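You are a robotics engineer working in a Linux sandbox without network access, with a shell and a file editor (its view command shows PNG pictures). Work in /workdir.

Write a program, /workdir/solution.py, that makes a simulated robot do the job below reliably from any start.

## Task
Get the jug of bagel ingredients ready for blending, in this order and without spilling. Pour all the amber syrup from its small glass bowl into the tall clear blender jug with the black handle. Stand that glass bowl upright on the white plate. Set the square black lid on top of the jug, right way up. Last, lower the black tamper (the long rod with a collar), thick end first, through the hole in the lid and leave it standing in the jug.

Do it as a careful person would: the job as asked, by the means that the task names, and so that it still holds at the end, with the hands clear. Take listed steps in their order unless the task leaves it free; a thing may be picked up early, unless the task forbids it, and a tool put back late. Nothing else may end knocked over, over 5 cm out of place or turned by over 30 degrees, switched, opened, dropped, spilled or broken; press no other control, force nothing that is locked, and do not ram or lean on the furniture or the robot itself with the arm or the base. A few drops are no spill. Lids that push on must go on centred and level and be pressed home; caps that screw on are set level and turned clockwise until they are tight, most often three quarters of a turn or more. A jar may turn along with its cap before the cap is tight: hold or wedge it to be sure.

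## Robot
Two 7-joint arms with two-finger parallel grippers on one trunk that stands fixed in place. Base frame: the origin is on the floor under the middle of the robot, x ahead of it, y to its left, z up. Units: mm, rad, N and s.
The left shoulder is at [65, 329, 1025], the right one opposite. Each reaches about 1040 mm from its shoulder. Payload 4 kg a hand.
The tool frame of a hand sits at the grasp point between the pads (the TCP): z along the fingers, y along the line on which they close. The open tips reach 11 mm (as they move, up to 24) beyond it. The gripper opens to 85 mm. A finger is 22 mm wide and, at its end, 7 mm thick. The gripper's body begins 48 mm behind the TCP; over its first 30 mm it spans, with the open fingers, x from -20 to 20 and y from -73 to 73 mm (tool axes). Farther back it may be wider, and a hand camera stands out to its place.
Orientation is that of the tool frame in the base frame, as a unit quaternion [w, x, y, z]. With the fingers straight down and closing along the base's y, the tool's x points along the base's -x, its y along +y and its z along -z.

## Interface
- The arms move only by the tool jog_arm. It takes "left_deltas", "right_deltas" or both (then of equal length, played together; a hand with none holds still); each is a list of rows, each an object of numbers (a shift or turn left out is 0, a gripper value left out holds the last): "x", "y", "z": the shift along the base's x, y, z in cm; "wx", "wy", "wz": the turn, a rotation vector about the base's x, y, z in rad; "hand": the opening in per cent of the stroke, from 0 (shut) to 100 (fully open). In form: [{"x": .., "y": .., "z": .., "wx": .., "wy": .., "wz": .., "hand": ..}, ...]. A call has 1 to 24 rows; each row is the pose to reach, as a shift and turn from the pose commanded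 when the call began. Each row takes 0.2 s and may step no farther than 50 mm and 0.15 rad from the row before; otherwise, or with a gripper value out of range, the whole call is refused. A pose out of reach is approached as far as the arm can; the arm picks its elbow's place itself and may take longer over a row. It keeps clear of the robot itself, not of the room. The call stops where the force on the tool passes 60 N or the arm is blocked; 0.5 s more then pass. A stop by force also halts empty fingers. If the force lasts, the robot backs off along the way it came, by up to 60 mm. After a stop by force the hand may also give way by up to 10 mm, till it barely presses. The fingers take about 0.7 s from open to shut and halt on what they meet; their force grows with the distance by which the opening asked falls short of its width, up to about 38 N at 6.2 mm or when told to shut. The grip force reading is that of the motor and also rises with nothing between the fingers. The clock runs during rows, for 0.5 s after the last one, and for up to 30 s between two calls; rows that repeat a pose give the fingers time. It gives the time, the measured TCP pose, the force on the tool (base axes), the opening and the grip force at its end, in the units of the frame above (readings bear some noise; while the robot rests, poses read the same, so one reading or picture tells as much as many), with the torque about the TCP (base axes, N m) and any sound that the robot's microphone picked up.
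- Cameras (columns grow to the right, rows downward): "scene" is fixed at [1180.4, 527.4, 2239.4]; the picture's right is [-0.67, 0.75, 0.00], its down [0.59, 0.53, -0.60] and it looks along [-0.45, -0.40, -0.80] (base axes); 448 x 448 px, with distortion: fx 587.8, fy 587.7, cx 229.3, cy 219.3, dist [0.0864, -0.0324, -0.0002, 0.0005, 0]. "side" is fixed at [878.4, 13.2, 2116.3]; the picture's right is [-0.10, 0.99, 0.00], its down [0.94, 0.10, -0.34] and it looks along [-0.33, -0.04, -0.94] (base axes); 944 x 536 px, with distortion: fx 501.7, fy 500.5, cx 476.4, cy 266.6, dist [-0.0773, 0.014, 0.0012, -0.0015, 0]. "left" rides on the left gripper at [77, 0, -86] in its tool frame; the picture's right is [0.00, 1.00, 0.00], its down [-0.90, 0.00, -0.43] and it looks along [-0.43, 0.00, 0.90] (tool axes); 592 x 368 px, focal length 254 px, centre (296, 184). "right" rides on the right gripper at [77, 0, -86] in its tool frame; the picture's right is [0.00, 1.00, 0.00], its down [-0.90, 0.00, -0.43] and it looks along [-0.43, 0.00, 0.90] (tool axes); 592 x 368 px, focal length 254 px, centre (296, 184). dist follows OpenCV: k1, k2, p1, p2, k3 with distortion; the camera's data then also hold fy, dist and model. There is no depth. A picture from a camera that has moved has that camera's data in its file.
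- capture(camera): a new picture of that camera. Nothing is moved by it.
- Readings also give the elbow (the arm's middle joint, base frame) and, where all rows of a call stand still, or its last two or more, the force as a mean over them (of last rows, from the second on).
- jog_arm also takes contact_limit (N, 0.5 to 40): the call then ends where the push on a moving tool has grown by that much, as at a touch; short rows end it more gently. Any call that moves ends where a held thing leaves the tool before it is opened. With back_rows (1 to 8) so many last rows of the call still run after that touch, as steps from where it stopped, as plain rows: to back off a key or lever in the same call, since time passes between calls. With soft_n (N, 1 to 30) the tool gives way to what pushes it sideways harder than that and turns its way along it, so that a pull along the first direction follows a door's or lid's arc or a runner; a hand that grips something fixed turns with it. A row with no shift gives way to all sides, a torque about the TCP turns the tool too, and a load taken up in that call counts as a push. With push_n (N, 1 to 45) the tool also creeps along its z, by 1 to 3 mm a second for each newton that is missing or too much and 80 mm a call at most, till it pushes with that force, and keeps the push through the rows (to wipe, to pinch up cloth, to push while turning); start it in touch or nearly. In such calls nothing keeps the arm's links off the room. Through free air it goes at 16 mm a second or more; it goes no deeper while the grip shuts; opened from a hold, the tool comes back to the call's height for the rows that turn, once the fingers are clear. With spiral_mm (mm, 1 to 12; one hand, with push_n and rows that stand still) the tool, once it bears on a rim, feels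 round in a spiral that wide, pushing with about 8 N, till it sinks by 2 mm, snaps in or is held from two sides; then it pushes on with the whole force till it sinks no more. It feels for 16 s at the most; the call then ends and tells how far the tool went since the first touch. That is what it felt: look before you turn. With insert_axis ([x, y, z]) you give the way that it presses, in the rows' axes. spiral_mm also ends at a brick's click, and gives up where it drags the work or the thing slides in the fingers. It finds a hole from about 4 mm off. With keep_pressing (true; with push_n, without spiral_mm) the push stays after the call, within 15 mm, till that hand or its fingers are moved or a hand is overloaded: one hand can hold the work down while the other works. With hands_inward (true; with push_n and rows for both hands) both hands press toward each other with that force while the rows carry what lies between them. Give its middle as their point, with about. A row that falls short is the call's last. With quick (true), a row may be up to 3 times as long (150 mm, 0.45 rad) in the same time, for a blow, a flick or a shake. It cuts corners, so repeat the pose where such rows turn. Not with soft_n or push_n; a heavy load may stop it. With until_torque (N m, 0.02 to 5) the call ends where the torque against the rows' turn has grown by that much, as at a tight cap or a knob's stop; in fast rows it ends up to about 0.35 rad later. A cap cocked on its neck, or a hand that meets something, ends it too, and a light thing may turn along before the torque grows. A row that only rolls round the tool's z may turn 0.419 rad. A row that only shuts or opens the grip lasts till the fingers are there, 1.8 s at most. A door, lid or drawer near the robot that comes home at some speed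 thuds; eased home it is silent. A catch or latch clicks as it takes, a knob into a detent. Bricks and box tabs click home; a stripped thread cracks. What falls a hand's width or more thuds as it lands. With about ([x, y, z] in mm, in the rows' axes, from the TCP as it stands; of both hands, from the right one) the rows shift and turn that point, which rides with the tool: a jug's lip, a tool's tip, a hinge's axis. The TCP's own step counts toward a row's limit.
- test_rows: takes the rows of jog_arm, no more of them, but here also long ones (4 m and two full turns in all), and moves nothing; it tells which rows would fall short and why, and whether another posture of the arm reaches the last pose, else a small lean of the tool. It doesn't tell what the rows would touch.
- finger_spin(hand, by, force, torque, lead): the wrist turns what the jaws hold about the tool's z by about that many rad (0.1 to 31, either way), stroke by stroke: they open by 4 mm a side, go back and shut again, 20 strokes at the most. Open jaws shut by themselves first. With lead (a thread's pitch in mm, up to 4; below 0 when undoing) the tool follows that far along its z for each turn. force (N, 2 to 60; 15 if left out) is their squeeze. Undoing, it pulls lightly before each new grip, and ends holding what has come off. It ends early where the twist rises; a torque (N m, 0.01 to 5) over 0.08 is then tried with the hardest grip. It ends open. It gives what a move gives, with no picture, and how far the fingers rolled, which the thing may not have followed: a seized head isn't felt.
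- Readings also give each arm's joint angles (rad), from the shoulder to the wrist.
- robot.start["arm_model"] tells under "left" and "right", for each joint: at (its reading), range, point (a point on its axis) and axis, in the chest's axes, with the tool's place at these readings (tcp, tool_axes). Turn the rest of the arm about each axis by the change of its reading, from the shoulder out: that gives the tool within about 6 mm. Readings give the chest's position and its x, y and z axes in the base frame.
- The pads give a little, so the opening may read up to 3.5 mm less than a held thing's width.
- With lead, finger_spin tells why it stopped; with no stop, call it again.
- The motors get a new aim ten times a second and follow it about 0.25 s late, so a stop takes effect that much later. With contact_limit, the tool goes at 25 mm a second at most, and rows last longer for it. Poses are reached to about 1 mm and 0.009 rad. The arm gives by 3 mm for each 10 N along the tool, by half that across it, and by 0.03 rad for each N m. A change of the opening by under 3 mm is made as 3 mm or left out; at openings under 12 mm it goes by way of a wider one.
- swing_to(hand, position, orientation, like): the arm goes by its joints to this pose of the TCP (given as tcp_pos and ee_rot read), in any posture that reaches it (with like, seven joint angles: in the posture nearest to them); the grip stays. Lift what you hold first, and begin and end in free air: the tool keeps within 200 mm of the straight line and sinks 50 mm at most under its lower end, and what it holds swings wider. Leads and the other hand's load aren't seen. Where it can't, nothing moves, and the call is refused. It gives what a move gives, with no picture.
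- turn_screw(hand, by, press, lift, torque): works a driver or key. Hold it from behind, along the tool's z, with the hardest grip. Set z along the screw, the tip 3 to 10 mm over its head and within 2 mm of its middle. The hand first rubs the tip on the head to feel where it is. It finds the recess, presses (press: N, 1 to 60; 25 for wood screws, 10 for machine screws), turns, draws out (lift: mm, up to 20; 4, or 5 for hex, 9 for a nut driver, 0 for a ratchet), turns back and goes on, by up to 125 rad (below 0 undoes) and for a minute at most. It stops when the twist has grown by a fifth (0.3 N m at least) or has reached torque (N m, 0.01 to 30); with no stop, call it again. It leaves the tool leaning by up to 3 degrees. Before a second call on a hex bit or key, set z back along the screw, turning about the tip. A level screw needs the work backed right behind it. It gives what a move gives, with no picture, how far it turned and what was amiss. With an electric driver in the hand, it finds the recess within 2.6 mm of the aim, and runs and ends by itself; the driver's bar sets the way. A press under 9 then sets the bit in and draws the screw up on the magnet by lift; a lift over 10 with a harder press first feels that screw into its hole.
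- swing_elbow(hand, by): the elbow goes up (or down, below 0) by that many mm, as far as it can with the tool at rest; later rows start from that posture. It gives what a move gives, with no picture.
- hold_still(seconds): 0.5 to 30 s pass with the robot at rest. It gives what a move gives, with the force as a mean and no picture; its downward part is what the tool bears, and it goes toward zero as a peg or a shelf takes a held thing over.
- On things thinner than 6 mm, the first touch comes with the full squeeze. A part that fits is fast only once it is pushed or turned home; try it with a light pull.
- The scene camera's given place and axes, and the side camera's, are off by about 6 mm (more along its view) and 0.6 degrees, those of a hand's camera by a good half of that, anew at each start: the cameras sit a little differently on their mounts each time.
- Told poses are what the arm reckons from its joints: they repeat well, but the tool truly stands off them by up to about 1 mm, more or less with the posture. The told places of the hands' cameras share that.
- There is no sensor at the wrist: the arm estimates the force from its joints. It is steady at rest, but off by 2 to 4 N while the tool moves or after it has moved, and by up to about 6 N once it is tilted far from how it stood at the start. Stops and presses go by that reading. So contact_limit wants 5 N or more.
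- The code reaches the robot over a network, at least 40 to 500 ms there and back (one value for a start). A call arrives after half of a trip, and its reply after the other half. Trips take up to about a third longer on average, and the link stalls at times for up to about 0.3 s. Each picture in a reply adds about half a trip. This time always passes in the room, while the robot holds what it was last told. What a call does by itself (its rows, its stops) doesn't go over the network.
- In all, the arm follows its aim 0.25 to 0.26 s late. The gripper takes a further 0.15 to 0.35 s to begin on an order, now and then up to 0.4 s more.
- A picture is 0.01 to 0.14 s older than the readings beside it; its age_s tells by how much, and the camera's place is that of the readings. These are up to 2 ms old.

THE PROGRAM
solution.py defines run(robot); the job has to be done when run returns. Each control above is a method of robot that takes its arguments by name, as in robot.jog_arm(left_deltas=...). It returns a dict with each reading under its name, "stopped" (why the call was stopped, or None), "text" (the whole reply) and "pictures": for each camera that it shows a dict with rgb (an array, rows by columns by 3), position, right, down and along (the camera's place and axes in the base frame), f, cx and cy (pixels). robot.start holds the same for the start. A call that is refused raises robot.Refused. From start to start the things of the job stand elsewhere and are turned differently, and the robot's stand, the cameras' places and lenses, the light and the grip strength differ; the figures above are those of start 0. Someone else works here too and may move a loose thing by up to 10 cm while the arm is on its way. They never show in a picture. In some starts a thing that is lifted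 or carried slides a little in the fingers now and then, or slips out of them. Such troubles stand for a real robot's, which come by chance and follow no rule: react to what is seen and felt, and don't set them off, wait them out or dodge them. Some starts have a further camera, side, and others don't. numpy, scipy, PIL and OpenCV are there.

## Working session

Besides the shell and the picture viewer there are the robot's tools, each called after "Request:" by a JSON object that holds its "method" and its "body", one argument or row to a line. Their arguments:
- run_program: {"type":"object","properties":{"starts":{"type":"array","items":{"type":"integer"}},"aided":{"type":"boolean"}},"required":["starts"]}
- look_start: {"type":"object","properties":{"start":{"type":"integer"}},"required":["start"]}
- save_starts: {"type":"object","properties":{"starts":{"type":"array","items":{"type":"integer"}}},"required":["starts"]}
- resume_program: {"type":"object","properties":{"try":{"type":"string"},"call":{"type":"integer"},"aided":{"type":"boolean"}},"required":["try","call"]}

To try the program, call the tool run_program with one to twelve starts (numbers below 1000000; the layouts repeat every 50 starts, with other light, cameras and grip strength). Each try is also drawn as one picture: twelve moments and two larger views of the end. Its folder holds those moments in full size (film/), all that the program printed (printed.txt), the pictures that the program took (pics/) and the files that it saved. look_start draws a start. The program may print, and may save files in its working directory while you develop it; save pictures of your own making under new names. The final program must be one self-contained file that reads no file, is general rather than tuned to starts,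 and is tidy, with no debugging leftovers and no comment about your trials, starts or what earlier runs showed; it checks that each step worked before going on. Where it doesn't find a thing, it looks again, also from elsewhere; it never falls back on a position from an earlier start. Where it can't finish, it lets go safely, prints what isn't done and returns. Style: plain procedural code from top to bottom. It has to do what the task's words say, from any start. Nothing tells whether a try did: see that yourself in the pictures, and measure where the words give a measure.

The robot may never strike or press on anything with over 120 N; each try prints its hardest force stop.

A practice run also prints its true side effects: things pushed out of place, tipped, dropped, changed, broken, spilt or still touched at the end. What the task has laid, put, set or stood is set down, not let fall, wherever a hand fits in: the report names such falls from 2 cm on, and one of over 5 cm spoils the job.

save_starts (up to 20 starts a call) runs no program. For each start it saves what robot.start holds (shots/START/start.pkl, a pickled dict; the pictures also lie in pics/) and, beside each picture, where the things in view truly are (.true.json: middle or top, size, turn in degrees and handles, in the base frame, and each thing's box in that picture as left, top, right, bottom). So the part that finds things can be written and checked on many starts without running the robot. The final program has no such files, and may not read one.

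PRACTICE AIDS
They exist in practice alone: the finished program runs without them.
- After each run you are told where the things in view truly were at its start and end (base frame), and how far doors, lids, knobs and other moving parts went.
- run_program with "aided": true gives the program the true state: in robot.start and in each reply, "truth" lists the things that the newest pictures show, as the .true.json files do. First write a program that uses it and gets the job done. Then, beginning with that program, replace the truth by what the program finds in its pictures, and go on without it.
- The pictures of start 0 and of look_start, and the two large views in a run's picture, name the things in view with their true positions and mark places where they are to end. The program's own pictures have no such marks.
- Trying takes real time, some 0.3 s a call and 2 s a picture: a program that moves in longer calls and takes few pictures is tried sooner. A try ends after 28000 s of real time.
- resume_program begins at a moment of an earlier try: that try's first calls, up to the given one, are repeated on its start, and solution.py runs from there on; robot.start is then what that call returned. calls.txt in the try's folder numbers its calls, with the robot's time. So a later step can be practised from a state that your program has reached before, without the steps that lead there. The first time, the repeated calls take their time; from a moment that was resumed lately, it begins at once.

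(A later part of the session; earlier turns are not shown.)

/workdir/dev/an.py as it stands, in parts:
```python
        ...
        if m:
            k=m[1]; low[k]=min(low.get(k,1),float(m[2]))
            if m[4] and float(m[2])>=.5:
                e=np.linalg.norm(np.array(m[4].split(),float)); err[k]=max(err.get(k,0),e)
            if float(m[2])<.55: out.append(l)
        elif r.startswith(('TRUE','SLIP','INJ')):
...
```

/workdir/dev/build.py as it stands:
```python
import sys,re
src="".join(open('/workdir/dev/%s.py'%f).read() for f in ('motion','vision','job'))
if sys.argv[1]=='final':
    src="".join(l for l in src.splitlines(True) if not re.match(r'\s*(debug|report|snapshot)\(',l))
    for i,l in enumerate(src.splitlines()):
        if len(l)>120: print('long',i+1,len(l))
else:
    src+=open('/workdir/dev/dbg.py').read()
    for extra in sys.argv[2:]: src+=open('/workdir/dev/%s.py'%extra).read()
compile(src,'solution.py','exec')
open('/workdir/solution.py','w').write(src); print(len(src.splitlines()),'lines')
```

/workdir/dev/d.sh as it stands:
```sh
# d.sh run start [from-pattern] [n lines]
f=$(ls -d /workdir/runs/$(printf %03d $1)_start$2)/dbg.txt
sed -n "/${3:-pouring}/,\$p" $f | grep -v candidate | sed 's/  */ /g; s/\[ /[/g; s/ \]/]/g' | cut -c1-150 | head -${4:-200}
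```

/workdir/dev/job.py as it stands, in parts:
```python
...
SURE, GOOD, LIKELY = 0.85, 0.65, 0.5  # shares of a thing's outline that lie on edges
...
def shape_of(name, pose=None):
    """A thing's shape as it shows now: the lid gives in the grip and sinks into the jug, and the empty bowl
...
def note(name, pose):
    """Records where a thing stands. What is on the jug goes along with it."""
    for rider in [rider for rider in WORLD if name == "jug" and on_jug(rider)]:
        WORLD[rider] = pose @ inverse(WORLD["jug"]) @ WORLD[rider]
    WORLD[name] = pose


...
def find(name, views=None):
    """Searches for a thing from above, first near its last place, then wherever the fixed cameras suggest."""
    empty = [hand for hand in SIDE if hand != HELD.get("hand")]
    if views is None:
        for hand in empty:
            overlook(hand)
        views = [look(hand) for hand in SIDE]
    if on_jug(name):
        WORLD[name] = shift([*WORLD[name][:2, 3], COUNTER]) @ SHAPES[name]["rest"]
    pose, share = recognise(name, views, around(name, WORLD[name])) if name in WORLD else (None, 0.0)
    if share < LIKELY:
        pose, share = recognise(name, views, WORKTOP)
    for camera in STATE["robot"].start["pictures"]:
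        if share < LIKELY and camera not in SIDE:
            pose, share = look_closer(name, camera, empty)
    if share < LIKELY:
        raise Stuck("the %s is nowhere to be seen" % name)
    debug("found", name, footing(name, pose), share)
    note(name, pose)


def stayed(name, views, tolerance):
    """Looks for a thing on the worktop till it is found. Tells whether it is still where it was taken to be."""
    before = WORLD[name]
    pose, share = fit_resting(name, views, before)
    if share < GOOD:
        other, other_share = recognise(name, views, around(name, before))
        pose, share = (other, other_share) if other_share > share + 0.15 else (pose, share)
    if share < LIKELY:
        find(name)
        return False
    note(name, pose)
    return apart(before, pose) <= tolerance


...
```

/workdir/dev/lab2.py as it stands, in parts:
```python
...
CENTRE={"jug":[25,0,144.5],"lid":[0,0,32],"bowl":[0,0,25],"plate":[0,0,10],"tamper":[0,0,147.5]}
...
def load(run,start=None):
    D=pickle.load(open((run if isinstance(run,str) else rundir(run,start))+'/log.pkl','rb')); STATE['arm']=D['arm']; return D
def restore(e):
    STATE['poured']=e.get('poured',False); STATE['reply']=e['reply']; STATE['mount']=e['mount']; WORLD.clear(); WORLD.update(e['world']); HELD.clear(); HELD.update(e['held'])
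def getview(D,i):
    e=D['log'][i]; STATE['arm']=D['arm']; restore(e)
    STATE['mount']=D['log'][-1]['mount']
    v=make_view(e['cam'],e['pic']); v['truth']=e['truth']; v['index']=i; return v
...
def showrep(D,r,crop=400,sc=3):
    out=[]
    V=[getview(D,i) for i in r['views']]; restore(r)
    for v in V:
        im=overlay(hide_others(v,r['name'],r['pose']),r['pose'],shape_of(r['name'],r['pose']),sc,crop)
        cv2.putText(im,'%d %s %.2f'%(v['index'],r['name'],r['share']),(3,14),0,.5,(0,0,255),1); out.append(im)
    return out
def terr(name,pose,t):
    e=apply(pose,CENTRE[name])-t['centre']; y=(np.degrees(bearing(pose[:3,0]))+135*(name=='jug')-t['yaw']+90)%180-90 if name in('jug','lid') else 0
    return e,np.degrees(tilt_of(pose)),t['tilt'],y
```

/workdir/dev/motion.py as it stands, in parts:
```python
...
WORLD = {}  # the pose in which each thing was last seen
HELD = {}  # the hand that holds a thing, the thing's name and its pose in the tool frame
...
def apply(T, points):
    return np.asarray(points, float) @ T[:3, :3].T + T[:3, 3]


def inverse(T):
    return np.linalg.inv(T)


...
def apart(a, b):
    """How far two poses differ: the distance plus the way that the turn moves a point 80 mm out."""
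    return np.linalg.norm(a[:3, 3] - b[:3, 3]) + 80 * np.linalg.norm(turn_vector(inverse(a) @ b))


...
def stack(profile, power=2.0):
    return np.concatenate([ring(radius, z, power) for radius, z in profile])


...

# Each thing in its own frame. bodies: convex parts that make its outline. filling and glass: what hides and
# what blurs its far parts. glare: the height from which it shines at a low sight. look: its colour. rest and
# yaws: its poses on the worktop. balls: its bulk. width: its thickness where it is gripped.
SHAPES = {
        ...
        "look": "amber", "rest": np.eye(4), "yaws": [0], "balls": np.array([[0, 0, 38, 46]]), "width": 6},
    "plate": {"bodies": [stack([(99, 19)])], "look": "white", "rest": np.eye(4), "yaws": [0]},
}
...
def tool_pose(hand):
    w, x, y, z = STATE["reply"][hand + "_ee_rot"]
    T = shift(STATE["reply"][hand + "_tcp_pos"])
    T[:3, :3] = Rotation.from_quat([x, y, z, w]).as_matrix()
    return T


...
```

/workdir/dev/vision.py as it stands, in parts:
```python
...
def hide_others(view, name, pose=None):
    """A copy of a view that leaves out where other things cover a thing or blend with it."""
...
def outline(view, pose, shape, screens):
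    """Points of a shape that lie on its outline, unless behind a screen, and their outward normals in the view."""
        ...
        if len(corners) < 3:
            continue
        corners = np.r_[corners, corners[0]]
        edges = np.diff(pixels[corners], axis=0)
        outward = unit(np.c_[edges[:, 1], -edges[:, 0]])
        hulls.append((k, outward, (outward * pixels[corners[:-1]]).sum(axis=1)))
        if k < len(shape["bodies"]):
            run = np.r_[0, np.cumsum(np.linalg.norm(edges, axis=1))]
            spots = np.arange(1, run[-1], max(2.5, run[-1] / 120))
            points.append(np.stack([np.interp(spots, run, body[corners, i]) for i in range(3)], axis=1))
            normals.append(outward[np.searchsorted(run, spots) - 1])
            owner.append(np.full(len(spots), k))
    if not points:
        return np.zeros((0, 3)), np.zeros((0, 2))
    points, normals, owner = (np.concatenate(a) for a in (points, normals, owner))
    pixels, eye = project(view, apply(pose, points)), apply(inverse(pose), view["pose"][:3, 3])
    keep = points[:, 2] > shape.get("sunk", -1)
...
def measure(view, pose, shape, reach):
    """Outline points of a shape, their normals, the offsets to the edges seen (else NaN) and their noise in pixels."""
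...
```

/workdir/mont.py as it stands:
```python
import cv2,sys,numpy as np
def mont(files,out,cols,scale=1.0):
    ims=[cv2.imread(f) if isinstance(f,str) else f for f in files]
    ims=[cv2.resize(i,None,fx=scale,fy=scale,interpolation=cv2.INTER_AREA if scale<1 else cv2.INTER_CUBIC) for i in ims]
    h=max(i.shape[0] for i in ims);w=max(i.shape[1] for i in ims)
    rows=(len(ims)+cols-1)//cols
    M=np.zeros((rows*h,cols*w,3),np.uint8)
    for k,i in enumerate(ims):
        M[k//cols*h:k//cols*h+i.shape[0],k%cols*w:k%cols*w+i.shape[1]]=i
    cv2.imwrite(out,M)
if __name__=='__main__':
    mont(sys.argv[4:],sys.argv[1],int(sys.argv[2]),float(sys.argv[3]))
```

```bash
cd /workdir; tail -n +2 /tmp/bash_jobs.1000/ddebc291d0da/stdout; cat /tmp/bash_jobs.1000/ddebc291d0da/stderr; bash dev/d.sh 20 37 "gripped lid 39" 60 | grep -E "lowered|seat|TRUE|lid \[" | tail -14; bash dev/d.sh 20 38 INJ 20
```

```text
38 Done.	 9s sim 125 margin 0.04@10:j1 3 2 10 7 3 2 11 6 0 4 6 2 1 3
39 Done.	 8s sim 123 margin 0.04@8:j6 2 2 12 6 3 2 19 15 0 5 2 3 1 1
(tamper)151 Done.	 8s sim 131 margin 0.00@12:j4 2 2 1 1 2 2 1 1 3 2 10 6 3 3 9 6 0 3 -1 3 2 1 1
/tmp/o1:80
/tmp/o2:80
 234.6 #105 lowered 6.6 [-0.5, -3.1, -1.8]
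 237.4 #107 lowered 6.55 [-0.2, -2.3, 0.7]
 241.6 #112 lid [552. -102. 1259.] 0.91 [43, 44] e[-0.1 -1.2 0.6] t0/0 y0.2
 243.4 #115 lid [550. -102. 1237.] 0.88 [45, 46] e[0.2 -1.6 0.4] t0/0 y0.1
 247.7 #118 lowered 14.52 [-2.2, 1.4, -0.6]
 251.4 #120 lowered 0.89 [-1.8, -1.9, 0.0]
 253.1 #121 TRUE MOVE lid [553.0, -102.0, 1216.0] [552.0, -104.0, 1212.0] 61.0 3
 255.3 #124 lid [552. -106. 1213.] 0.97 [47, 48] e[0.3 -1.7 1.3] t2/3 y-0.1
 255.3 #124 lid seat [-1.63 -2.76 -2.72] [1.36 -1.21 -0.03]
 281.0 #139 lid [553. -107. 1213.] 0.57 [53] e[0.9 -2.8 1.3] t2/3 y-1.0
 285.3 #142 lid [553. -107. 1213.] 0.50 [54, 55] e[1. -2.7 1.3] t2/3 y-0.9
 287.4 #145 lid [553. -107. 1213.] 0.55 [56, 57] e[0.9 -2.6 1.3] t2/3 y-0.7
 300.4 #149 lowered 0.63 [-1.7, 0.4, 1.6]
 304.5 #153 tamper seat [1.53 0.22 -1.68] 1.6
 216.7 #97 INJECT F [595.24 -76.1 1136.49]
 222.0 #99 gap 0.0
 222.0 #99 SLIP the tamper slipped out of the fingers [595.29 -75.99 1139.99]
 226.8 #101 == lowering the tamper through the lid
 226.8 #103 tamper [594. -82. 1200.] 1.00 [39, 40] e[0.6 -0.7 -1.8] t3/3
 226.8 #103 tamper seat [-2.24 -3.37 -0.05] 2.65
 226.8 #103 == drawing the hands well back
 226.8 #103 travel left 2 9.8 3 3 [340. 520. 1380.]
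 231.0 #104 travel right 2 2.4 3 3 [340. -520. 1380.]
 234.6 #105 end, cpu 17
```

```bash
cd /workdir; cat > dev/t18.py <<'E'
exec(open('/workdir/dev/lab2.py').read())
ims=[]; name=sys.argv[1]; lim=float(sys.argv[2])
for d in sorted(glob.glob('/workdir/runs/0*_start*')):
    if not os.path.exists(d+'/log.pkl') or int(d.split('/')[-1][:3])<int(sys.argv[3]): continue
    D=load(d); R=[]
    for r in D['reports']:
        t=D['log'][r['views'][-1]]['truth'].get(name)
        if r['name']==name and r['share']<lim and t and np.linalg.norm(terr(name,r['pose'],t)[0])<8: R.append(r)
    if R:
        r=min(R,key=lambda r:r['share']); V=[getview(D,i) for i in r['views']]; restore(r); o=[]
        for v in V:
            P,N,off,noise=measure(hide_others(v,name,r['pose']),r['pose'],shape_of(name,r['pose']),2.5); o.append(((np.abs(off)<2.5*noise).sum(),len(off)))
        print(d[-11:],r['views'],'%.2f'%r['share'],[(int(a),b) for a,b in o]); ims+=[im for im,k in zip(showrep(D,r,300),o) if k[1]]
mont(ims[:12],'/workdir/v/a.png',4)
E
python dev/t18.py jug 0.72 17
```

```text
/017_start2 [13] 0.57 [(28, 49)]
/017_start4 [23] 0.68 [(27, 34)]
/017_start6 [11] 0.68 [(27, 37)]
018_start11 [3, 7] 0.63 [(98, 162), (56, 82)]
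018_start17 [14] 0.70 [(32, 46)]
/018_start9 [11] 0.71 [(34, 48)]
019_start24 [13] 0.65 [(26, 36)]
019_start28 [23] 0.66 [(29, 44)]
019_start30 [23] 0.68 [(30, 44)]
020_start33 [11] 0.65 [(26, 37)]
020_start34 [28, 29] 0.60 [(26, 43), (0, 0)]
020_start35 [3, 7] 0.71 [(97, 160), (131, 162)]
```

View /workdir/v/a.png

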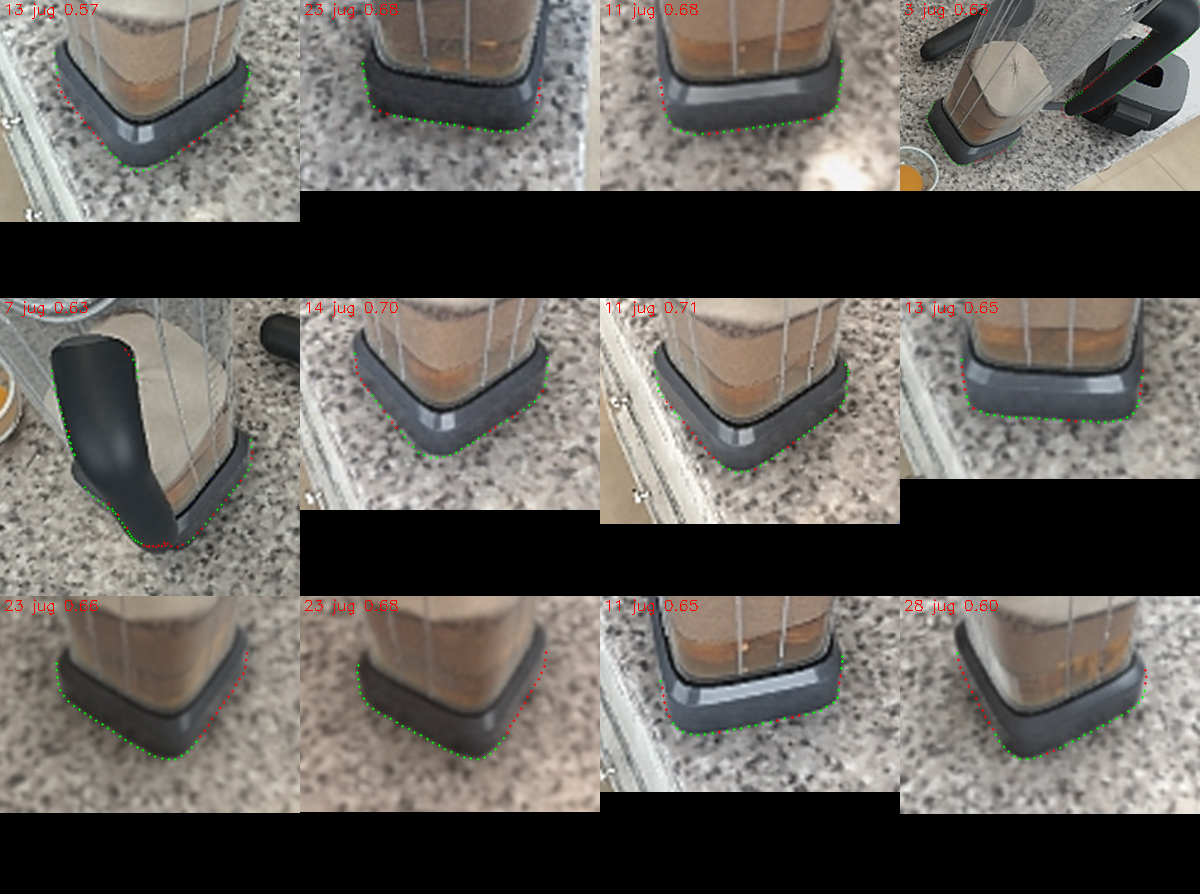

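```bash
cd /workdir; python dev/t18.py plate 0.72 17
```

```text
/017_start6 [18] 0.65 [(39, 60)]
018_start15 [18] 0.68 [(41, 60)]
018_start16 [16] 0.65 [(26, 26)]
018_start19 [18] 0.68 [(43, 63)]
019_start26 [18] 0.62 [(40, 65)]
/020_start1 [18] 0.62 [(39, 63)]
020_start36 [17] 0.70 [(28, 28)]
020_start37 [24] 0.61 [(48, 79)]
```

View /workdir/v/a.png

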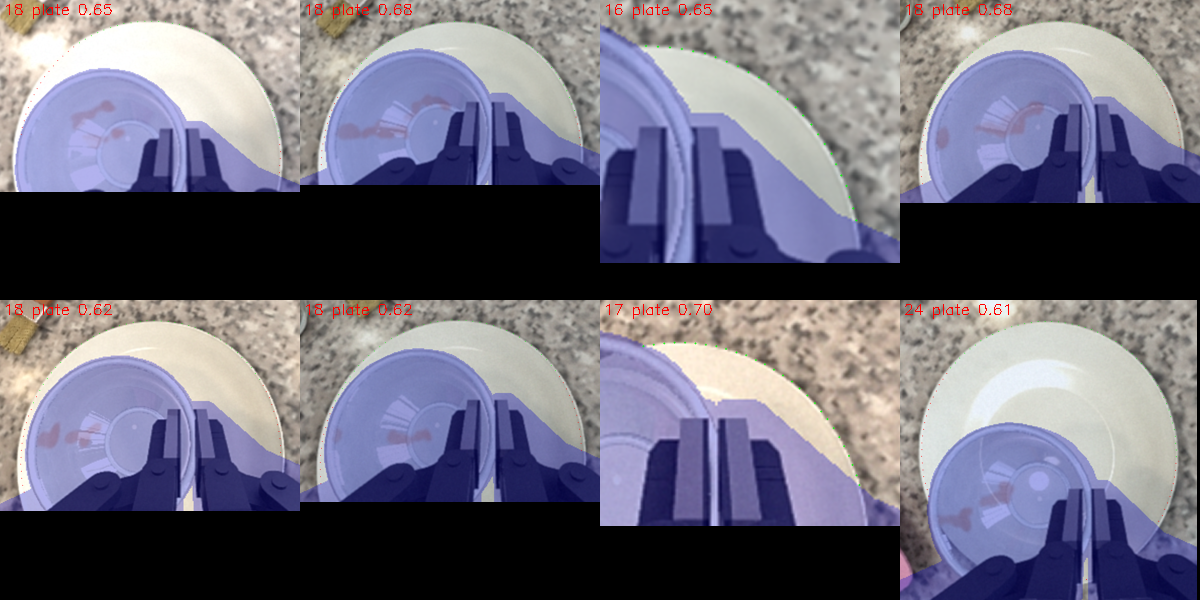

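```bash
cd /workdir; python - <<'E'
p='dev/job.py'; s=open(p).read()
s=s.replace('''    if share < LIKELY:
        find(name)
        return False
    note(name, pose)
    return apart(before, pose) <= tolerance
''','''    if share < LIKELY:
        find(name)
        return bool(HELD) and apart(before, WORLD[name]) <= tolerance
    note(name, pose)
    return apart(before, pose) <= tolerance
''')
s=s.replace('''    """Looks for a thing on the worktop till it is found. Tells whether it is still where it was taken to be."""''',
'''    """Looks for a thing on the worktop till it is found. Tells whether it is still where it was taken to be,
    and the working hand has not had to leave in search of it."""''')
open(p,'w').write(s)
p='dev/vision.py'; s=open(p).read()
s=s.replace("run[-1] / 120","run[-1] / 160"); open(p,'w').write(s)
p='dev/motion.py'; s=open(p).read()
s=s.replace('''"plate": {"bodies": [stack([(99, 19)])], "look"''','''"plate": {"bodies": [stack([(99, 19)])], "vague": 0.8, "look"''')
s=s.replace('''# Each thing in its own frame. bodies: convex parts that make its outline. filling and glass: what hides and
# what blurs its far parts. glare: the height from which it shines at a low sight. look: its colour. rest and
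# yaws: its poses on the worktop. balls: its bulk. width: its thickness where it is gripped.''',
'''# Each thing in its own frame. bodies: convex parts that make its outline. rim: a bright line that stands in for
# the outline. vague: how well the outline is known. filling and glass: what hides and what blurs its far parts.
# glare: the height from which it shines at a low sight. look: its colour. rest and yaws: its poses on the
# worktop. balls: its bulk. width: its thickness where it is gripped.''')
open(p,'w').write(s)
E
python dev/t18.py plate 0.72 17; python dev/mkx4.py 86:D 83:D 87:X 57:I 58:I 60:G 61:J 62:E 63:A 64:C; python dev/build.py dev x4
```

```text
/017_start6 [18] 0.65 [(61, 80)]
018_start15 [18] 0.68 [(71, 80)]
018_start16 [16] 0.65 [(35, 35)]
018_start19 [18] 0.68 [(83, 83)]
019_start26 [18] 0.62 [(72, 86)]
/020_start1 [18] 0.62 [(83, 83)]
020_start36 [17] 0.70 [(37, 37)]
020_start37 [24] 0.61 [(95, 104)]
{(559.0, 298.0): 'D', (709.0, 407.0): 'D', (632.0, 257.0): 'X', (571.0, 343.0): 'I', (567.0, 205.0): 'I', (481.0, 336.0): 'G', (561.0, 60.0): 'J', (496.0, 303.0): 'E', (643.0, 307.0): 'A', (487.0, 415.0): 'C'}
1451 lines
```

Request:
{"method": "run_program", "body": {
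  "starts": [86,83,87,57,58,60,61,62,63,64],
  "aided": true
}}

```text
start 86: the program ran to its end; ended at 262 s after 110 calls; force stops 0; side effects: none; picture: runs/021_start86/film.png
truly, at the start (base frame, mm): glass syrup bowl middle [559.0, 298.0, 935.0], turned 50.0 degrees; blender jug middle [566.0, -50.0, 1055.0], turned -82.0 degrees; side plate middle [830.0, 170.0, 920.0], turned -90.0 degrees; blender lid middle [566.0, -270.0, 942.0], turned 54.0 degrees; blender tamper middle [805.0, -207.0, 944.0], turned -142.0 degrees
truly, at the end (base frame, mm): glass syrup bowl middle [826.0, 155.0, 941.0], turned 52.0 degrees; blender jug middle [566.0, -50.0, 1055.0], turned -81.0 degrees; side plate middle [830.0, 170.0, 920.0], turned -90.0 degrees; blender lid middle [585.0, -68.0, 1212.0], turned 8.0 degrees; blender tamper middle [588.0, -67.0, 1201.0], turned -23.0 degrees
truly, parts that move: baking unit top drawer slides from 0 (shut) to 380 (open) mm: 0 at the start, 0 to 0 on the way, 0 at the end; bowl cupboard drawer slides from 0 (shut) to 380 (open) mm: 0 at the start, 0 to 0 on the way, 0 at the end; kitchen scale tare button slides from 0 (shut) to 2 (open) mm: -0 at the start, -0 to -0 on the way, -0 at the end
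Done.

start 83: the program ran to its end; ended at 243 s after 110 calls; force stops 0; side effects: none; picture: runs/021_start83/film.png
truly, at the start (base frame, mm): glass syrup bowl middle [709.0, 407.0, 935.0], turned 109.0 degrees; blender jug middle [580.0, -69.0, 1055.0], turned 166.0 degrees; side plate middle [830.0, 170.0, 920.0], turned -90.0 degrees; blender lid middle [646.0, -389.0, 942.0], turned -1.0 degrees; blender tamper middle [805.0, -207.0, 944.0], turned -142.0 degrees
truly, at the end (base frame, mm): glass syrup bowl middle [828.0, 166.0, 941.0], turned 103.0 degrees; blender jug middle [580.0, -69.0, 1055.0], turned 166.0 degrees; side plate middle [830.0, 170.0, 920.0], turned -90.0 degrees; blender lid middle [556.0, -84.0, 1212.0], turned -15.0 degrees; blender tamper middle [558.0, -84.0, 1201.0], turned -19.0 degrees
truly, parts that move: baking unit top drawer slides from 0 (shut) to 380 (open) mm: 0 at the start, 0 to 0 on the way, 0 at the end; kitchen scale tare button slides from 0 (shut) to 2 (open) mm: -0 at the start, -0 to -0 on the way, -0 at the end; bowl cupboard drawer slides from 0 (shut) to 380 (open) mm: 0 at the start, 0 to 0 on the way, 0 at the end
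Done.

start 87: the program ran to its end; ended at 305 s after 122 calls; force stops 0; side effects: none; picture: runs/021_start87/film.png
truly, at the start (base frame, mm): glass syrup bowl middle [632.0, 257.0, 935.0], turned 72.0 degrees; blender jug middle [575.0, -95.0, 1055.0], turned 152.0 degrees; side plate middle [830.0, 70.0, 920.0], turned -90.0 degrees; blender lid middle [598.0, -374.0, 942.0], turned -38.0 degrees; blender tamper middle [805.0, -307.0, 944.0], turned -142.0 degrees
truly, at the end (base frame, mm): glass syrup bowl middle [832.0, 69.0, 941.0], turned 83.0 degrees; blender jug middle [576.0, -94.0, 1055.0], turned 151.0 degrees; side plate middle [830.0, 70.0, 920.0], turned -90.0 degrees; blender lid middle [548.0, -103.0, 1212.0], turned -30.0 degrees; blender tamper middle [550.0, -103.0, 1201.0], turned -38.0 degrees
truly, parts that move: baking unit top drawer slides from 0 (shut) to 380 (open) mm: 0 at the start, 0 to 0 on the way, 0 at the end; bowl cupboard drawer slides from 0 (shut) to 380 (open) mm: 0 at the start, 0 to 0 on the way, 0 at the end; kitchen scale tare button slides from 0 (shut) to 2 (open) mm: -0 at the start, -0 to -0 on the way, -0 at the end
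Done.

start 57: the program ran to its end; ended at 390 s after 226 calls; force stops 0; side effects: blender lid is still touched; picture: runs/021_start57/film.png
truly, at the start (base frame, mm): glass syrup bowl middle [571.0, 343.0, 935.0], turned -139.0 degrees; blender jug middle [536.0, -38.0, 1055.0], turned -15.0 degrees; side plate middle [780.0, 220.0, 920.0], turned -90.0 degrees; blender lid middle [530.0, -253.0, 942.0], turned 91.0 degrees; blender tamper middle [755.0, -157.0, 944.0], turned -142.0 degrees
truly, at the end (base frame, mm): glass syrup bowl middle [780.0, 216.0, 941.0], turned -151.0 degrees; blender jug middle [534.0, -35.0, 1055.0], turned -17.0 degrees; side plate middle [780.0, 220.0, 920.0], turned -90.0 degrees; blender lid middle [559.0, -26.0, 1262.0], turned 162.0 degrees; blender tamper middle [755.0, -157.0, 944.0], turned -142.0 degrees
truly, parts that move: kitchen scale tare button slides from 0 (shut) to 2 (open) mm: -0 at the start, -0 to -0 on the way, -0 at the end
Not done: setting the lid on the jug, lowering the tamper through the lid, drawing the hands well back (the lid does not go into the rim).
The thing in hand could not be set down (the right arm finds no clear way).

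start 58: the program ran to its end; ended at 183 s after 81 calls; force stops 0; side effects: blender lid on the floor; blender lid was dropped, not set down; picture: runs/021_start58/film.png
truly, at the start (base frame, mm): glass syrup bowl middle [567.0, 205.0, 935.0], turned 18.0 degrees; blender jug middle [544.0, -23.0, 1055.0], turned 18.0 degrees; side plate middle [780.0, 220.0, 920.0], turned -90.0 degrees; blender lid middle [535.0, -303.0, 942.0], turned -112.0 degrees; blender tamper middle [755.0, -157.0, 944.0], turned -142.0 degrees
truly, at the end (base frame, mm): glass syrup bowl middle [782.0, 220.0, 941.0], turned 43.0 degrees; blender jug middle [544.0, -23.0, 1055.0], turned 18.0 degrees; side plate middle [780.0, 220.0, 920.0], turned -90.0 degrees; blender lid middle [167.0, -374.0, 32.0], turned 102.0 degrees; blender tamper middle [755.0, -157.0, 944.0], turned -142.0 degrees; kitchen scale tare button middle [724.0, -575.0, 929.0], slid to -0.0 (shut 0.0, open 2.0); kitchen scale middle [810.0, -520.0, 919.0], turned -90.0 degrees
truly, parts that move: kitchen scale tare button slides from 0 (shut) to 2 (open) mm: -0 at the start, -0 to -0 on the way, -0 at the end
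Not done: setting the lid on the jug, lowering the tamper through the lid, drawing the hands well back (the lid is nowhere to be seen).

start 60: the program ran to its end; ended at 322 s after 140 calls; force stops 0; side effects: none; picture: runs/021_start60/film.png
truly, at the start (base frame, mm): glass syrup bowl middle [481.0, 336.0, 935.0], turned -168.0 degrees; blender jug middle [562.0, -2.0, 1055.0], turned -92.0 degrees; side plate middle [780.0, 220.0, 920.0], turned -90.0 degrees; blender lid middle [512.0, -288.0, 942.0], turned -50.0 degrees; blender tamper middle [755.0, -157.0, 944.0], turned -142.0 degrees
truly, at the end (base frame, mm): glass syrup bowl middle [781.0, 220.0, 941.0], turned -163.0 degrees; blender jug middle [562.0, -3.0, 1055.0], turned -91.0 degrees; side plate middle [780.0, 220.0, 920.0], turned -90.0 degrees; blender lid middle [578.0, -24.0, 1212.0], turned -2.0 degrees; blender tamper middle [580.0, -22.0, 1201.0], turned -18.0 degrees
truly, parts that move: kitchen scale tare button slides from 0 (shut) to 2 (open) mm: -0 at the start, -0 to -0 on the way, -0 at the end; baking unit top drawer slides from 0 (shut) to 380 (open) mm: 0 at the start, 0 to 0 on the way, 0 at the end
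Done.

start 61: the program ran to its end; ended at 418 s after 143 calls; force stops 0; side effects: none; picture: runs/021_start61/film.png
truly, at the start (base frame, mm): glass syrup bowl middle [561.0, 60.0, 935.0], turned -158.0 degrees; blender jug middle [576.0, -118.0, 1055.0], turned -6.0 degrees; side plate middle [780.0, 120.0, 920.0], turned -90.0 degrees; blender lid middle [522.0, -354.0, 942.0], turned -55.0 degrees; blender tamper middle [755.0, -257.0, 944.0], turned -142.0 degrees
truly, at the end (base frame, mm): glass syrup bowl middle [783.0, 119.0, 941.0], turned -59.0 degrees; blender jug middle [578.0, -119.0, 1055.0], turned -5.0 degrees; side plate middle [780.0, 120.0, 920.0], turned -90.0 degrees; blender lid middle [595.0, -104.0, 1214.0], turned -5.0 degrees; blender tamper middle [597.0, -103.0, 1203.0], turned -26.0 degrees
truly, parts that move: kitchen scale tare button slides from 0 (shut) to 2 (open) mm: -0 at the start, -0 to -0 on the way, -0 at the end
Done.

start 62: the program ran to its end; ended at 370 s after 147 calls; force stops 0; side effects: none; picture: runs/021_start62/film.png
truly, at the start (base frame, mm): glass syrup bowl middle [496.0, 303.0, 935.0], turned -84.0 degrees; blender jug middle [518.0, -88.0, 1055.0], turned -9.0 degrees; side plate middle [730.0, 170.0, 920.0], turned -90.0 degrees; blender lid middle [454.0, -359.0, 942.0], turned 114.0 degrees; blender tamper middle [705.0, -207.0, 944.0], turned -142.0 degrees
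truly, at the end (base frame, mm): glass syrup bowl middle [732.0, 168.0, 941.0], turned -81.0 degrees; blender jug middle [517.0, -87.0, 1055.0], turned -10.0 degrees; side plate middle [730.0, 170.0, 920.0], turned -90.0 degrees; blender lid middle [536.0, -75.0, 1212.0], turned -11.0 degrees; blender tamper middle [537.0, -73.0, 1201.0], turned 8.0 degrees
truly, parts that move: kitchen scale tare button slides from 0 (shut) to 2 (open) mm: -0 at the start, -0 to -0 on the way, -0 at the end
Done.

start 63: the program ran to its end; ended at 330 s after 129 calls; force stops 0; side effects: none; picture: runs/021_start63/film.png
truly, at the start (base frame, mm): glass syrup bowl middle [643.0, 307.0, 935.0], turned -93.0 degrees; blender jug middle [590.0, -48.0, 1055.0], turned 135.0 degrees; side plate middle [830.0, 170.0, 920.0], turned -90.0 degrees; blender lid middle [635.0, -314.0, 942.0], turned 138.0 degrees; blender tamper middle [805.0, -207.0, 944.0], turned -142.0 degrees
truly, at the end (base frame, mm): glass syrup bowl middle [831.0, 168.0, 941.0], turned -107.0 degrees; blender jug middle [590.0, -48.0, 1055.0], turned 135.0 degrees; side plate middle [830.0, 170.0, 920.0], turned -90.0 degrees; blender lid middle [563.0, -45.0, 1212.0], turned -136.0 degrees; blender tamper middle [562.0, -46.0, 1201.0], turned -33.0 degrees
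truly, parts that move: baking unit top drawer slides from 0 (shut) to 380 (open) mm: 0 at the start, 0 to 0 on the way, 0 at the end; kitchen scale tare button slides from 0 (shut) to 2 (open) mm: -0 at the start, -0 to -0 on the way, -0 at the end; bowl cupboard drawer slides from 0 (shut) to 380 (open) mm: 0 at the start, 0 to 0 on the way, 0 at the end
Done.

start 64: the program ran to its end; ended at 249 s after 110 calls; force stops 0; side effects: none; picture: runs/021_start64/film.png
truly, at the start (base frame, mm): glass syrup bowl middle [487.0, 415.0, 935.0], turned 174.0 degrees; blender jug middle [543.0, 37.0, 1055.0], turned -118.0 degrees; side plate middle [780.0, 220.0, 920.0], turned -90.0 degrees; blender lid middle [517.0, -325.0, 942.0], turned -130.0 degrees; blender tamper middle [755.0, -157.0, 944.0], turned -142.0 degrees
truly, at the end (base frame, mm): glass syrup bowl middle [782.0, 218.0, 941.0], turned -178.0 degrees; blender jug middle [543.0, 35.0, 1055.0], turned -116.0 degrees; side plate middle [780.0, 220.0, 920.0], turned -90.0 degrees; blender lid middle [550.0, 14.0, 1214.0], turned -117.0 degrees; blender tamper middle [551.0, 16.0, 1204.0], turned -10.0 degrees
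truly, parts that move: kitchen scale tare button slides from 0 (shut) to 2 (open) mm: -0 at the start, -0 to -0 on the way, -0 at the end; baking unit top drawer slides from 0 (shut) to 380 (open) mm: 0 at the start, 0 to 0 on the way, 0 at the end
Done.
```

```bash
cd /workdir; sed -i 's/if float(m\[2\])<.55: out.append(l)/if float(m[2])<.55 and not (m[4] and np.linalg.norm(np.array(m[4].split(),float))>15): out.append(l)/; s/low\[k\]=min(low.get(k,1),float(m\[2\]))/low[k]=min(low.get(k,1),float(m[2]) if not m[4] or np.linalg.norm(np.array(m[4].split(),float))<15 or float(m[2])>=.5 else 1)/' dev/an.py; python dev/an.py 21 | cut -c1-130
```

```text
021_start57 ju 0.85/1.9 li 0.54/20.5 ta 0.87/1.4 bo 0.90/2.5 pl 0.82/3.4 7.6/43 25.8/42 25.8/43
      142.9 #51 TRUE MOVE lid [530.0, -253.0, 942.0] [531.0, -323.0, 942.0] 94.0 0
      142.9 #52 TRUE MOVE lid [531.0, -323.0, 942.0] [532.0, -348.0, 942.0] 96.0 0
      163.2 #64 INJECT I [518.84 -275.91 1091.93]
      165.8 #65 >> jog_arm ['heard: thud']
      168.3 #66 SLIP the lid slipped out of the fingers [519.13 -276.43 1092.36]
      208.4 #87 TRUE MOVE lid [539.0, -165.0, 960.0] [541.0, -161.0, 951.0] -133.0 171
      218.2 #93 off [1.31 0.43 42.45] [1.01 -3.55 -0.68]
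      237.5 #106 off [-1.5 0.76 41.75] [0.04 4.58 0.98]
      272.4 #134 off [-2.4 -0.17 43.31] [0.83 3.15 -0.]
      292.3 #149 off [-2.9 0.69 42.94] [0.21 4.81 -0.44]
      312.4 #164 off [-3.04 1.3 43.61] [0.78 5.4 -0.57]
021_start58 ju 0.71/2.3 li 0.82/1.7 ta 0.88/2.5 bo 0.96/2.3 pl 0.94/2.2 7.6/42 25.8/39
      149.9 #60 INJECT I [541.51 -293.77 1162.13]
      152.2 #61 >> jog_arm ['heard: thud, thud, thud']
      154.4 #62 SLIP the lid slipped out of the fingers [541.68 -294.06 1161.86]
021_start60 ju 0.91/2.0 li 0.88/2.0 ta 0.74/2.6 bo 0.95/4.3 pl 0.85/2.1 7.5/43 25.8/38 28.6/43 28.9/43
      217.4 #92 INJECT G [721.1 -123.97 1015.67]
      222.9 #94 SLIP the tamper slipped out of the fingers [719.84 -124.4 1015.8]
021_start61 ju 0.68/1.9 li 0.82/1.3 ta 0.72/3.4 bo 0.99/1.5 pl 1.00/1.1 7.2/40 7.2/39 26.4/34 28.8/39
      156.5 #41 INJECT J [588.42 78.1 939.01]
      161.5 #43 SLIP the bowl slipped out of the fingers [588.29 77.76 939.68]
021_start62 ju 0.78/1.1 li 0.49/4.9 ta 0.84/4.4 bo 0.75/2.9 pl 0.85/3.7 7.3/42 26.5/35 28.9/41
      222.7 #74 INJECT E [538.06 -74.04 1224.67]
      238.2 #83 lid [531. -76. 1230.] 0.49 [31, 32] e[-1.5 4.8 -0.6] t9/18 y3.7
      247.1 #88 lid [532. -76. 1230.] 0.51 [34, 35] e[-1.5 4.7 0.4] t10/18 y4.6
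      247.1 #88 off [-11.64 -4.95 14.84] [-1.84 9.67 4.43]
      252.0 #91 off [-3.76 -8.54 16.31] [-5.9 3.87 -1.03]
      291.8 #113 TRUE MOVE lid [536.0, -72.0, 1220.0] [536.0, -75.0, 1212.0] -11.0 3
021_start63 ju 0.79/2.1 li 0.45/2.4 ta 0.72/10.6 bo 0.75/2.9 pl 0.94/2.2 7.1/27 27.3/27 27.6/22 28.5/26
      173.5 #60 INJECT A [636.78 -314.73 964.06]
      179.1 #62 SLIP the lid slipped out of the fingers [637.15 -314.88 964.38]
      289.4 #113 lid [563. -47. 1217.] 0.45 [40] e[-0.2 -1.3 1.3] t1/1 y-0.7
      296.3 #116 lid [563. -48. 1217.] 0.50 [41, 42] e[-0.2 -1.7 1.3] t1/1 y-0.7
      296.3 #116 off [19.54 2.11 45.16] [0.41 -3.76 0.12]
      300.3 #119 lid [563. -47. 1217.] 0.45 [43, 44] e[-0.2 -1.5 1.3] t1/1 y-0.6
021_start64 ju 0.84/2.0 li 0.68/2.7 ta 0.73/3.9 bo 0.72/2.7 pl 0.93/2.4 7.2/24 27.5/23 28.4/23
      55.3 #21 INJECT C [486.87 414.53 933.8]
021_start83 ju 0.72/1.8 li 0.75/2.5 ta 0.78/2.6 bo 0.84/3.8 pl 1.00/1.4 7.6/29 26.7/29 28.4/29
      124.5 #42 INJECT D [829.95 169.33 953.11]
      129.1 #44 SLIP the bowl slipped out of the fingers [830.02 170.02 952.92]
021_start86 ju 0.79/1.9 li 0.85/2.7 ta 0.71/2.8 bo 0.74/5.6 pl 0.99/2.9 8.0/24 28.4/21 28.7/24
      131.5 #43 INJECT D [832.55 165.34 951.58]
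      136.8 #45 SLIP the bowl slipped out of the fingers [832.59 165.61 951.51]
021_start87 ju 0.88/1.1 li 0.70/2.7 ta 0.78/3.8 bo 0.88/2.9 pl 0.92/2.2 7.6/43 25.8/42 28.5/43
      184.3 #59 TRUE MOVE lid [598.0, -374.0, 942.0] [618.0, -434.0, 942.0] -40.0 0
      184.3 #60 TRUE MOVE lid [618.0, -434.0, 942.0] [623.0, -448.0, 942.0] -40.0 0
```

```bash
cd /workdir; cat > dev/t19.py <<'E'
exec(open('/workdir/dev/lab2.py').read())
for d in sorted(glob.glob('/workdir/runs/0*_start*')):
    if not os.path.exists(d+'/log.pkl') or int(d.split('/')[-1][:3])<int(sys.argv[1]): continue
    D=load(d); out={}; first={}
    for e in D['log']:
        n=e['held'].get('name')
        if not n or e['cam']!=e['held']['hand'] or n not in e['truth']: continue
        restore(e); T=tool_pose(e['cam']); c=apply(inverse(T),e['truth'][n]['centre'])
        if n not in first: first[n]=apply(e['held']['grip'],CENTRE[n])
        out.setdefault(n,[]).append(c-first[n])
    s=''
    for n,L in out.items():
        L=np.array(L); m=np.linalg.norm(L,axis=1)
        if m.max()>6: s+=' %s %s end %s'%(n[:2],' '.join('%.0f'%x for x in m[:8]),L[-1].round())
    if s: print(d[-11:],'%.0fN'%max(e['reply']['left_finger_force'] for e in D['log']),s)
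E
python dev/t19.py 17
```

```text
/017_start6 24N  bo 3 2 4 8 8 7 end [3. 1. 6.] li 2 10 8 end [-4. -1.  7.] ta 1 11 10 9 9 end [8. 0. 4.]
018_start10 39N  li 2 7 8 end [-3. -2.  7.] ta 1 7 11 11 end [10. -0. -4.]
018_start12 27N  bo 3 3 3 6 8 7 end [4. 2. 6.]
018_start14 28N  bo 2 3 4 12 12 13 end [ 6.  3. 11.] ta 10 12 12 12 end [ 5.  0. 10.]
018_start15 22N  ta 2 2 2 7 6 end [6. 1. 0.]
018_start18 40N  bo 2 2 2 9 8 9 end [4. 2. 8.] li 3 9 7 end [-5. -2.  5.]
018_start20 26N  bo 4 9 8 11 13 12 end [ 4.  1. 11.] ta 1 8 8 9 end [6. 2. 7.]
019_start23 30N  ta 3 8 9 10 9 end [ 8. -1.  4.]
019_start25 34N  bo 2 6 6 7 7 7 end [3. 1. 6.]
019_start26 24N  ta 2 7 7 7 end [4. 1. 6.]
019_start27 38N  bo 2 3 7 12 13 12 end [ 7.  2. 10.]
019_start28 34N  bo 3 3 3 7 7 7 end [4. 2. 5.] ta 1 5 7 7 end [7. 1. 3.]
/020_start1 31N  li 2 87 87 87 end [-9. 87.  2.]
020_start33 37N  bo 3 3 5 7 7 7 end [4. 2. 5.] ta 1 3 7 7 10 11 end [10. -0. -5.]
020_start34 29N  bo 1 4 5 7 8 8 end [ 4. -1.  6.] ta 2 8 8 9 end [ 5. -0.  7.]
020_start35 30N  bo 1 3 8 9 9 10 end [5. 0. 8.]
020_start36 24N  bo 17 17 18 19 19 19 end [-10.   2.  16.]
020_start37 38N  bo 2 8 8 10 11 10 18 18 end [ 5.  0. 18.]
020_start39 31N  bo 3 3 2 6 6 5 end [2. 1. 5.] ta 8 4 4 4 5 4 end [ 2. -1.  4.]
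021_start57 43N  li 2 88 88 88 89 89 88 88 end [  8. -88. -14.]
021_start60 44N  bo 2 7 7 6 9 10 10 end [5. 1. 8.]
021_start62 42N  li 2 1 2 32 33 33 32 32 end [-22.   5.  22.]
021_start63 28N  ta 1 6 8 8 end [ 8. -1.  2.]
021_start64 20N  bo 16 17 13 14 14 13 end [-7.  1. 11.] ta 1 10 9 9 end [9. 1. 1.]
021_start83 30N  bo 4 6 7 11 11 11 end [6. 2. 9.]
021_start86 26N  bo 3 6 6 6 6 6 9 end [5. 1. 8.]
021_start87 44N  bo 3 6 5 6 7 7 7 end [4. 2. 6.] ta 2 8 10 11 10 end [10. -0. -1.]
```

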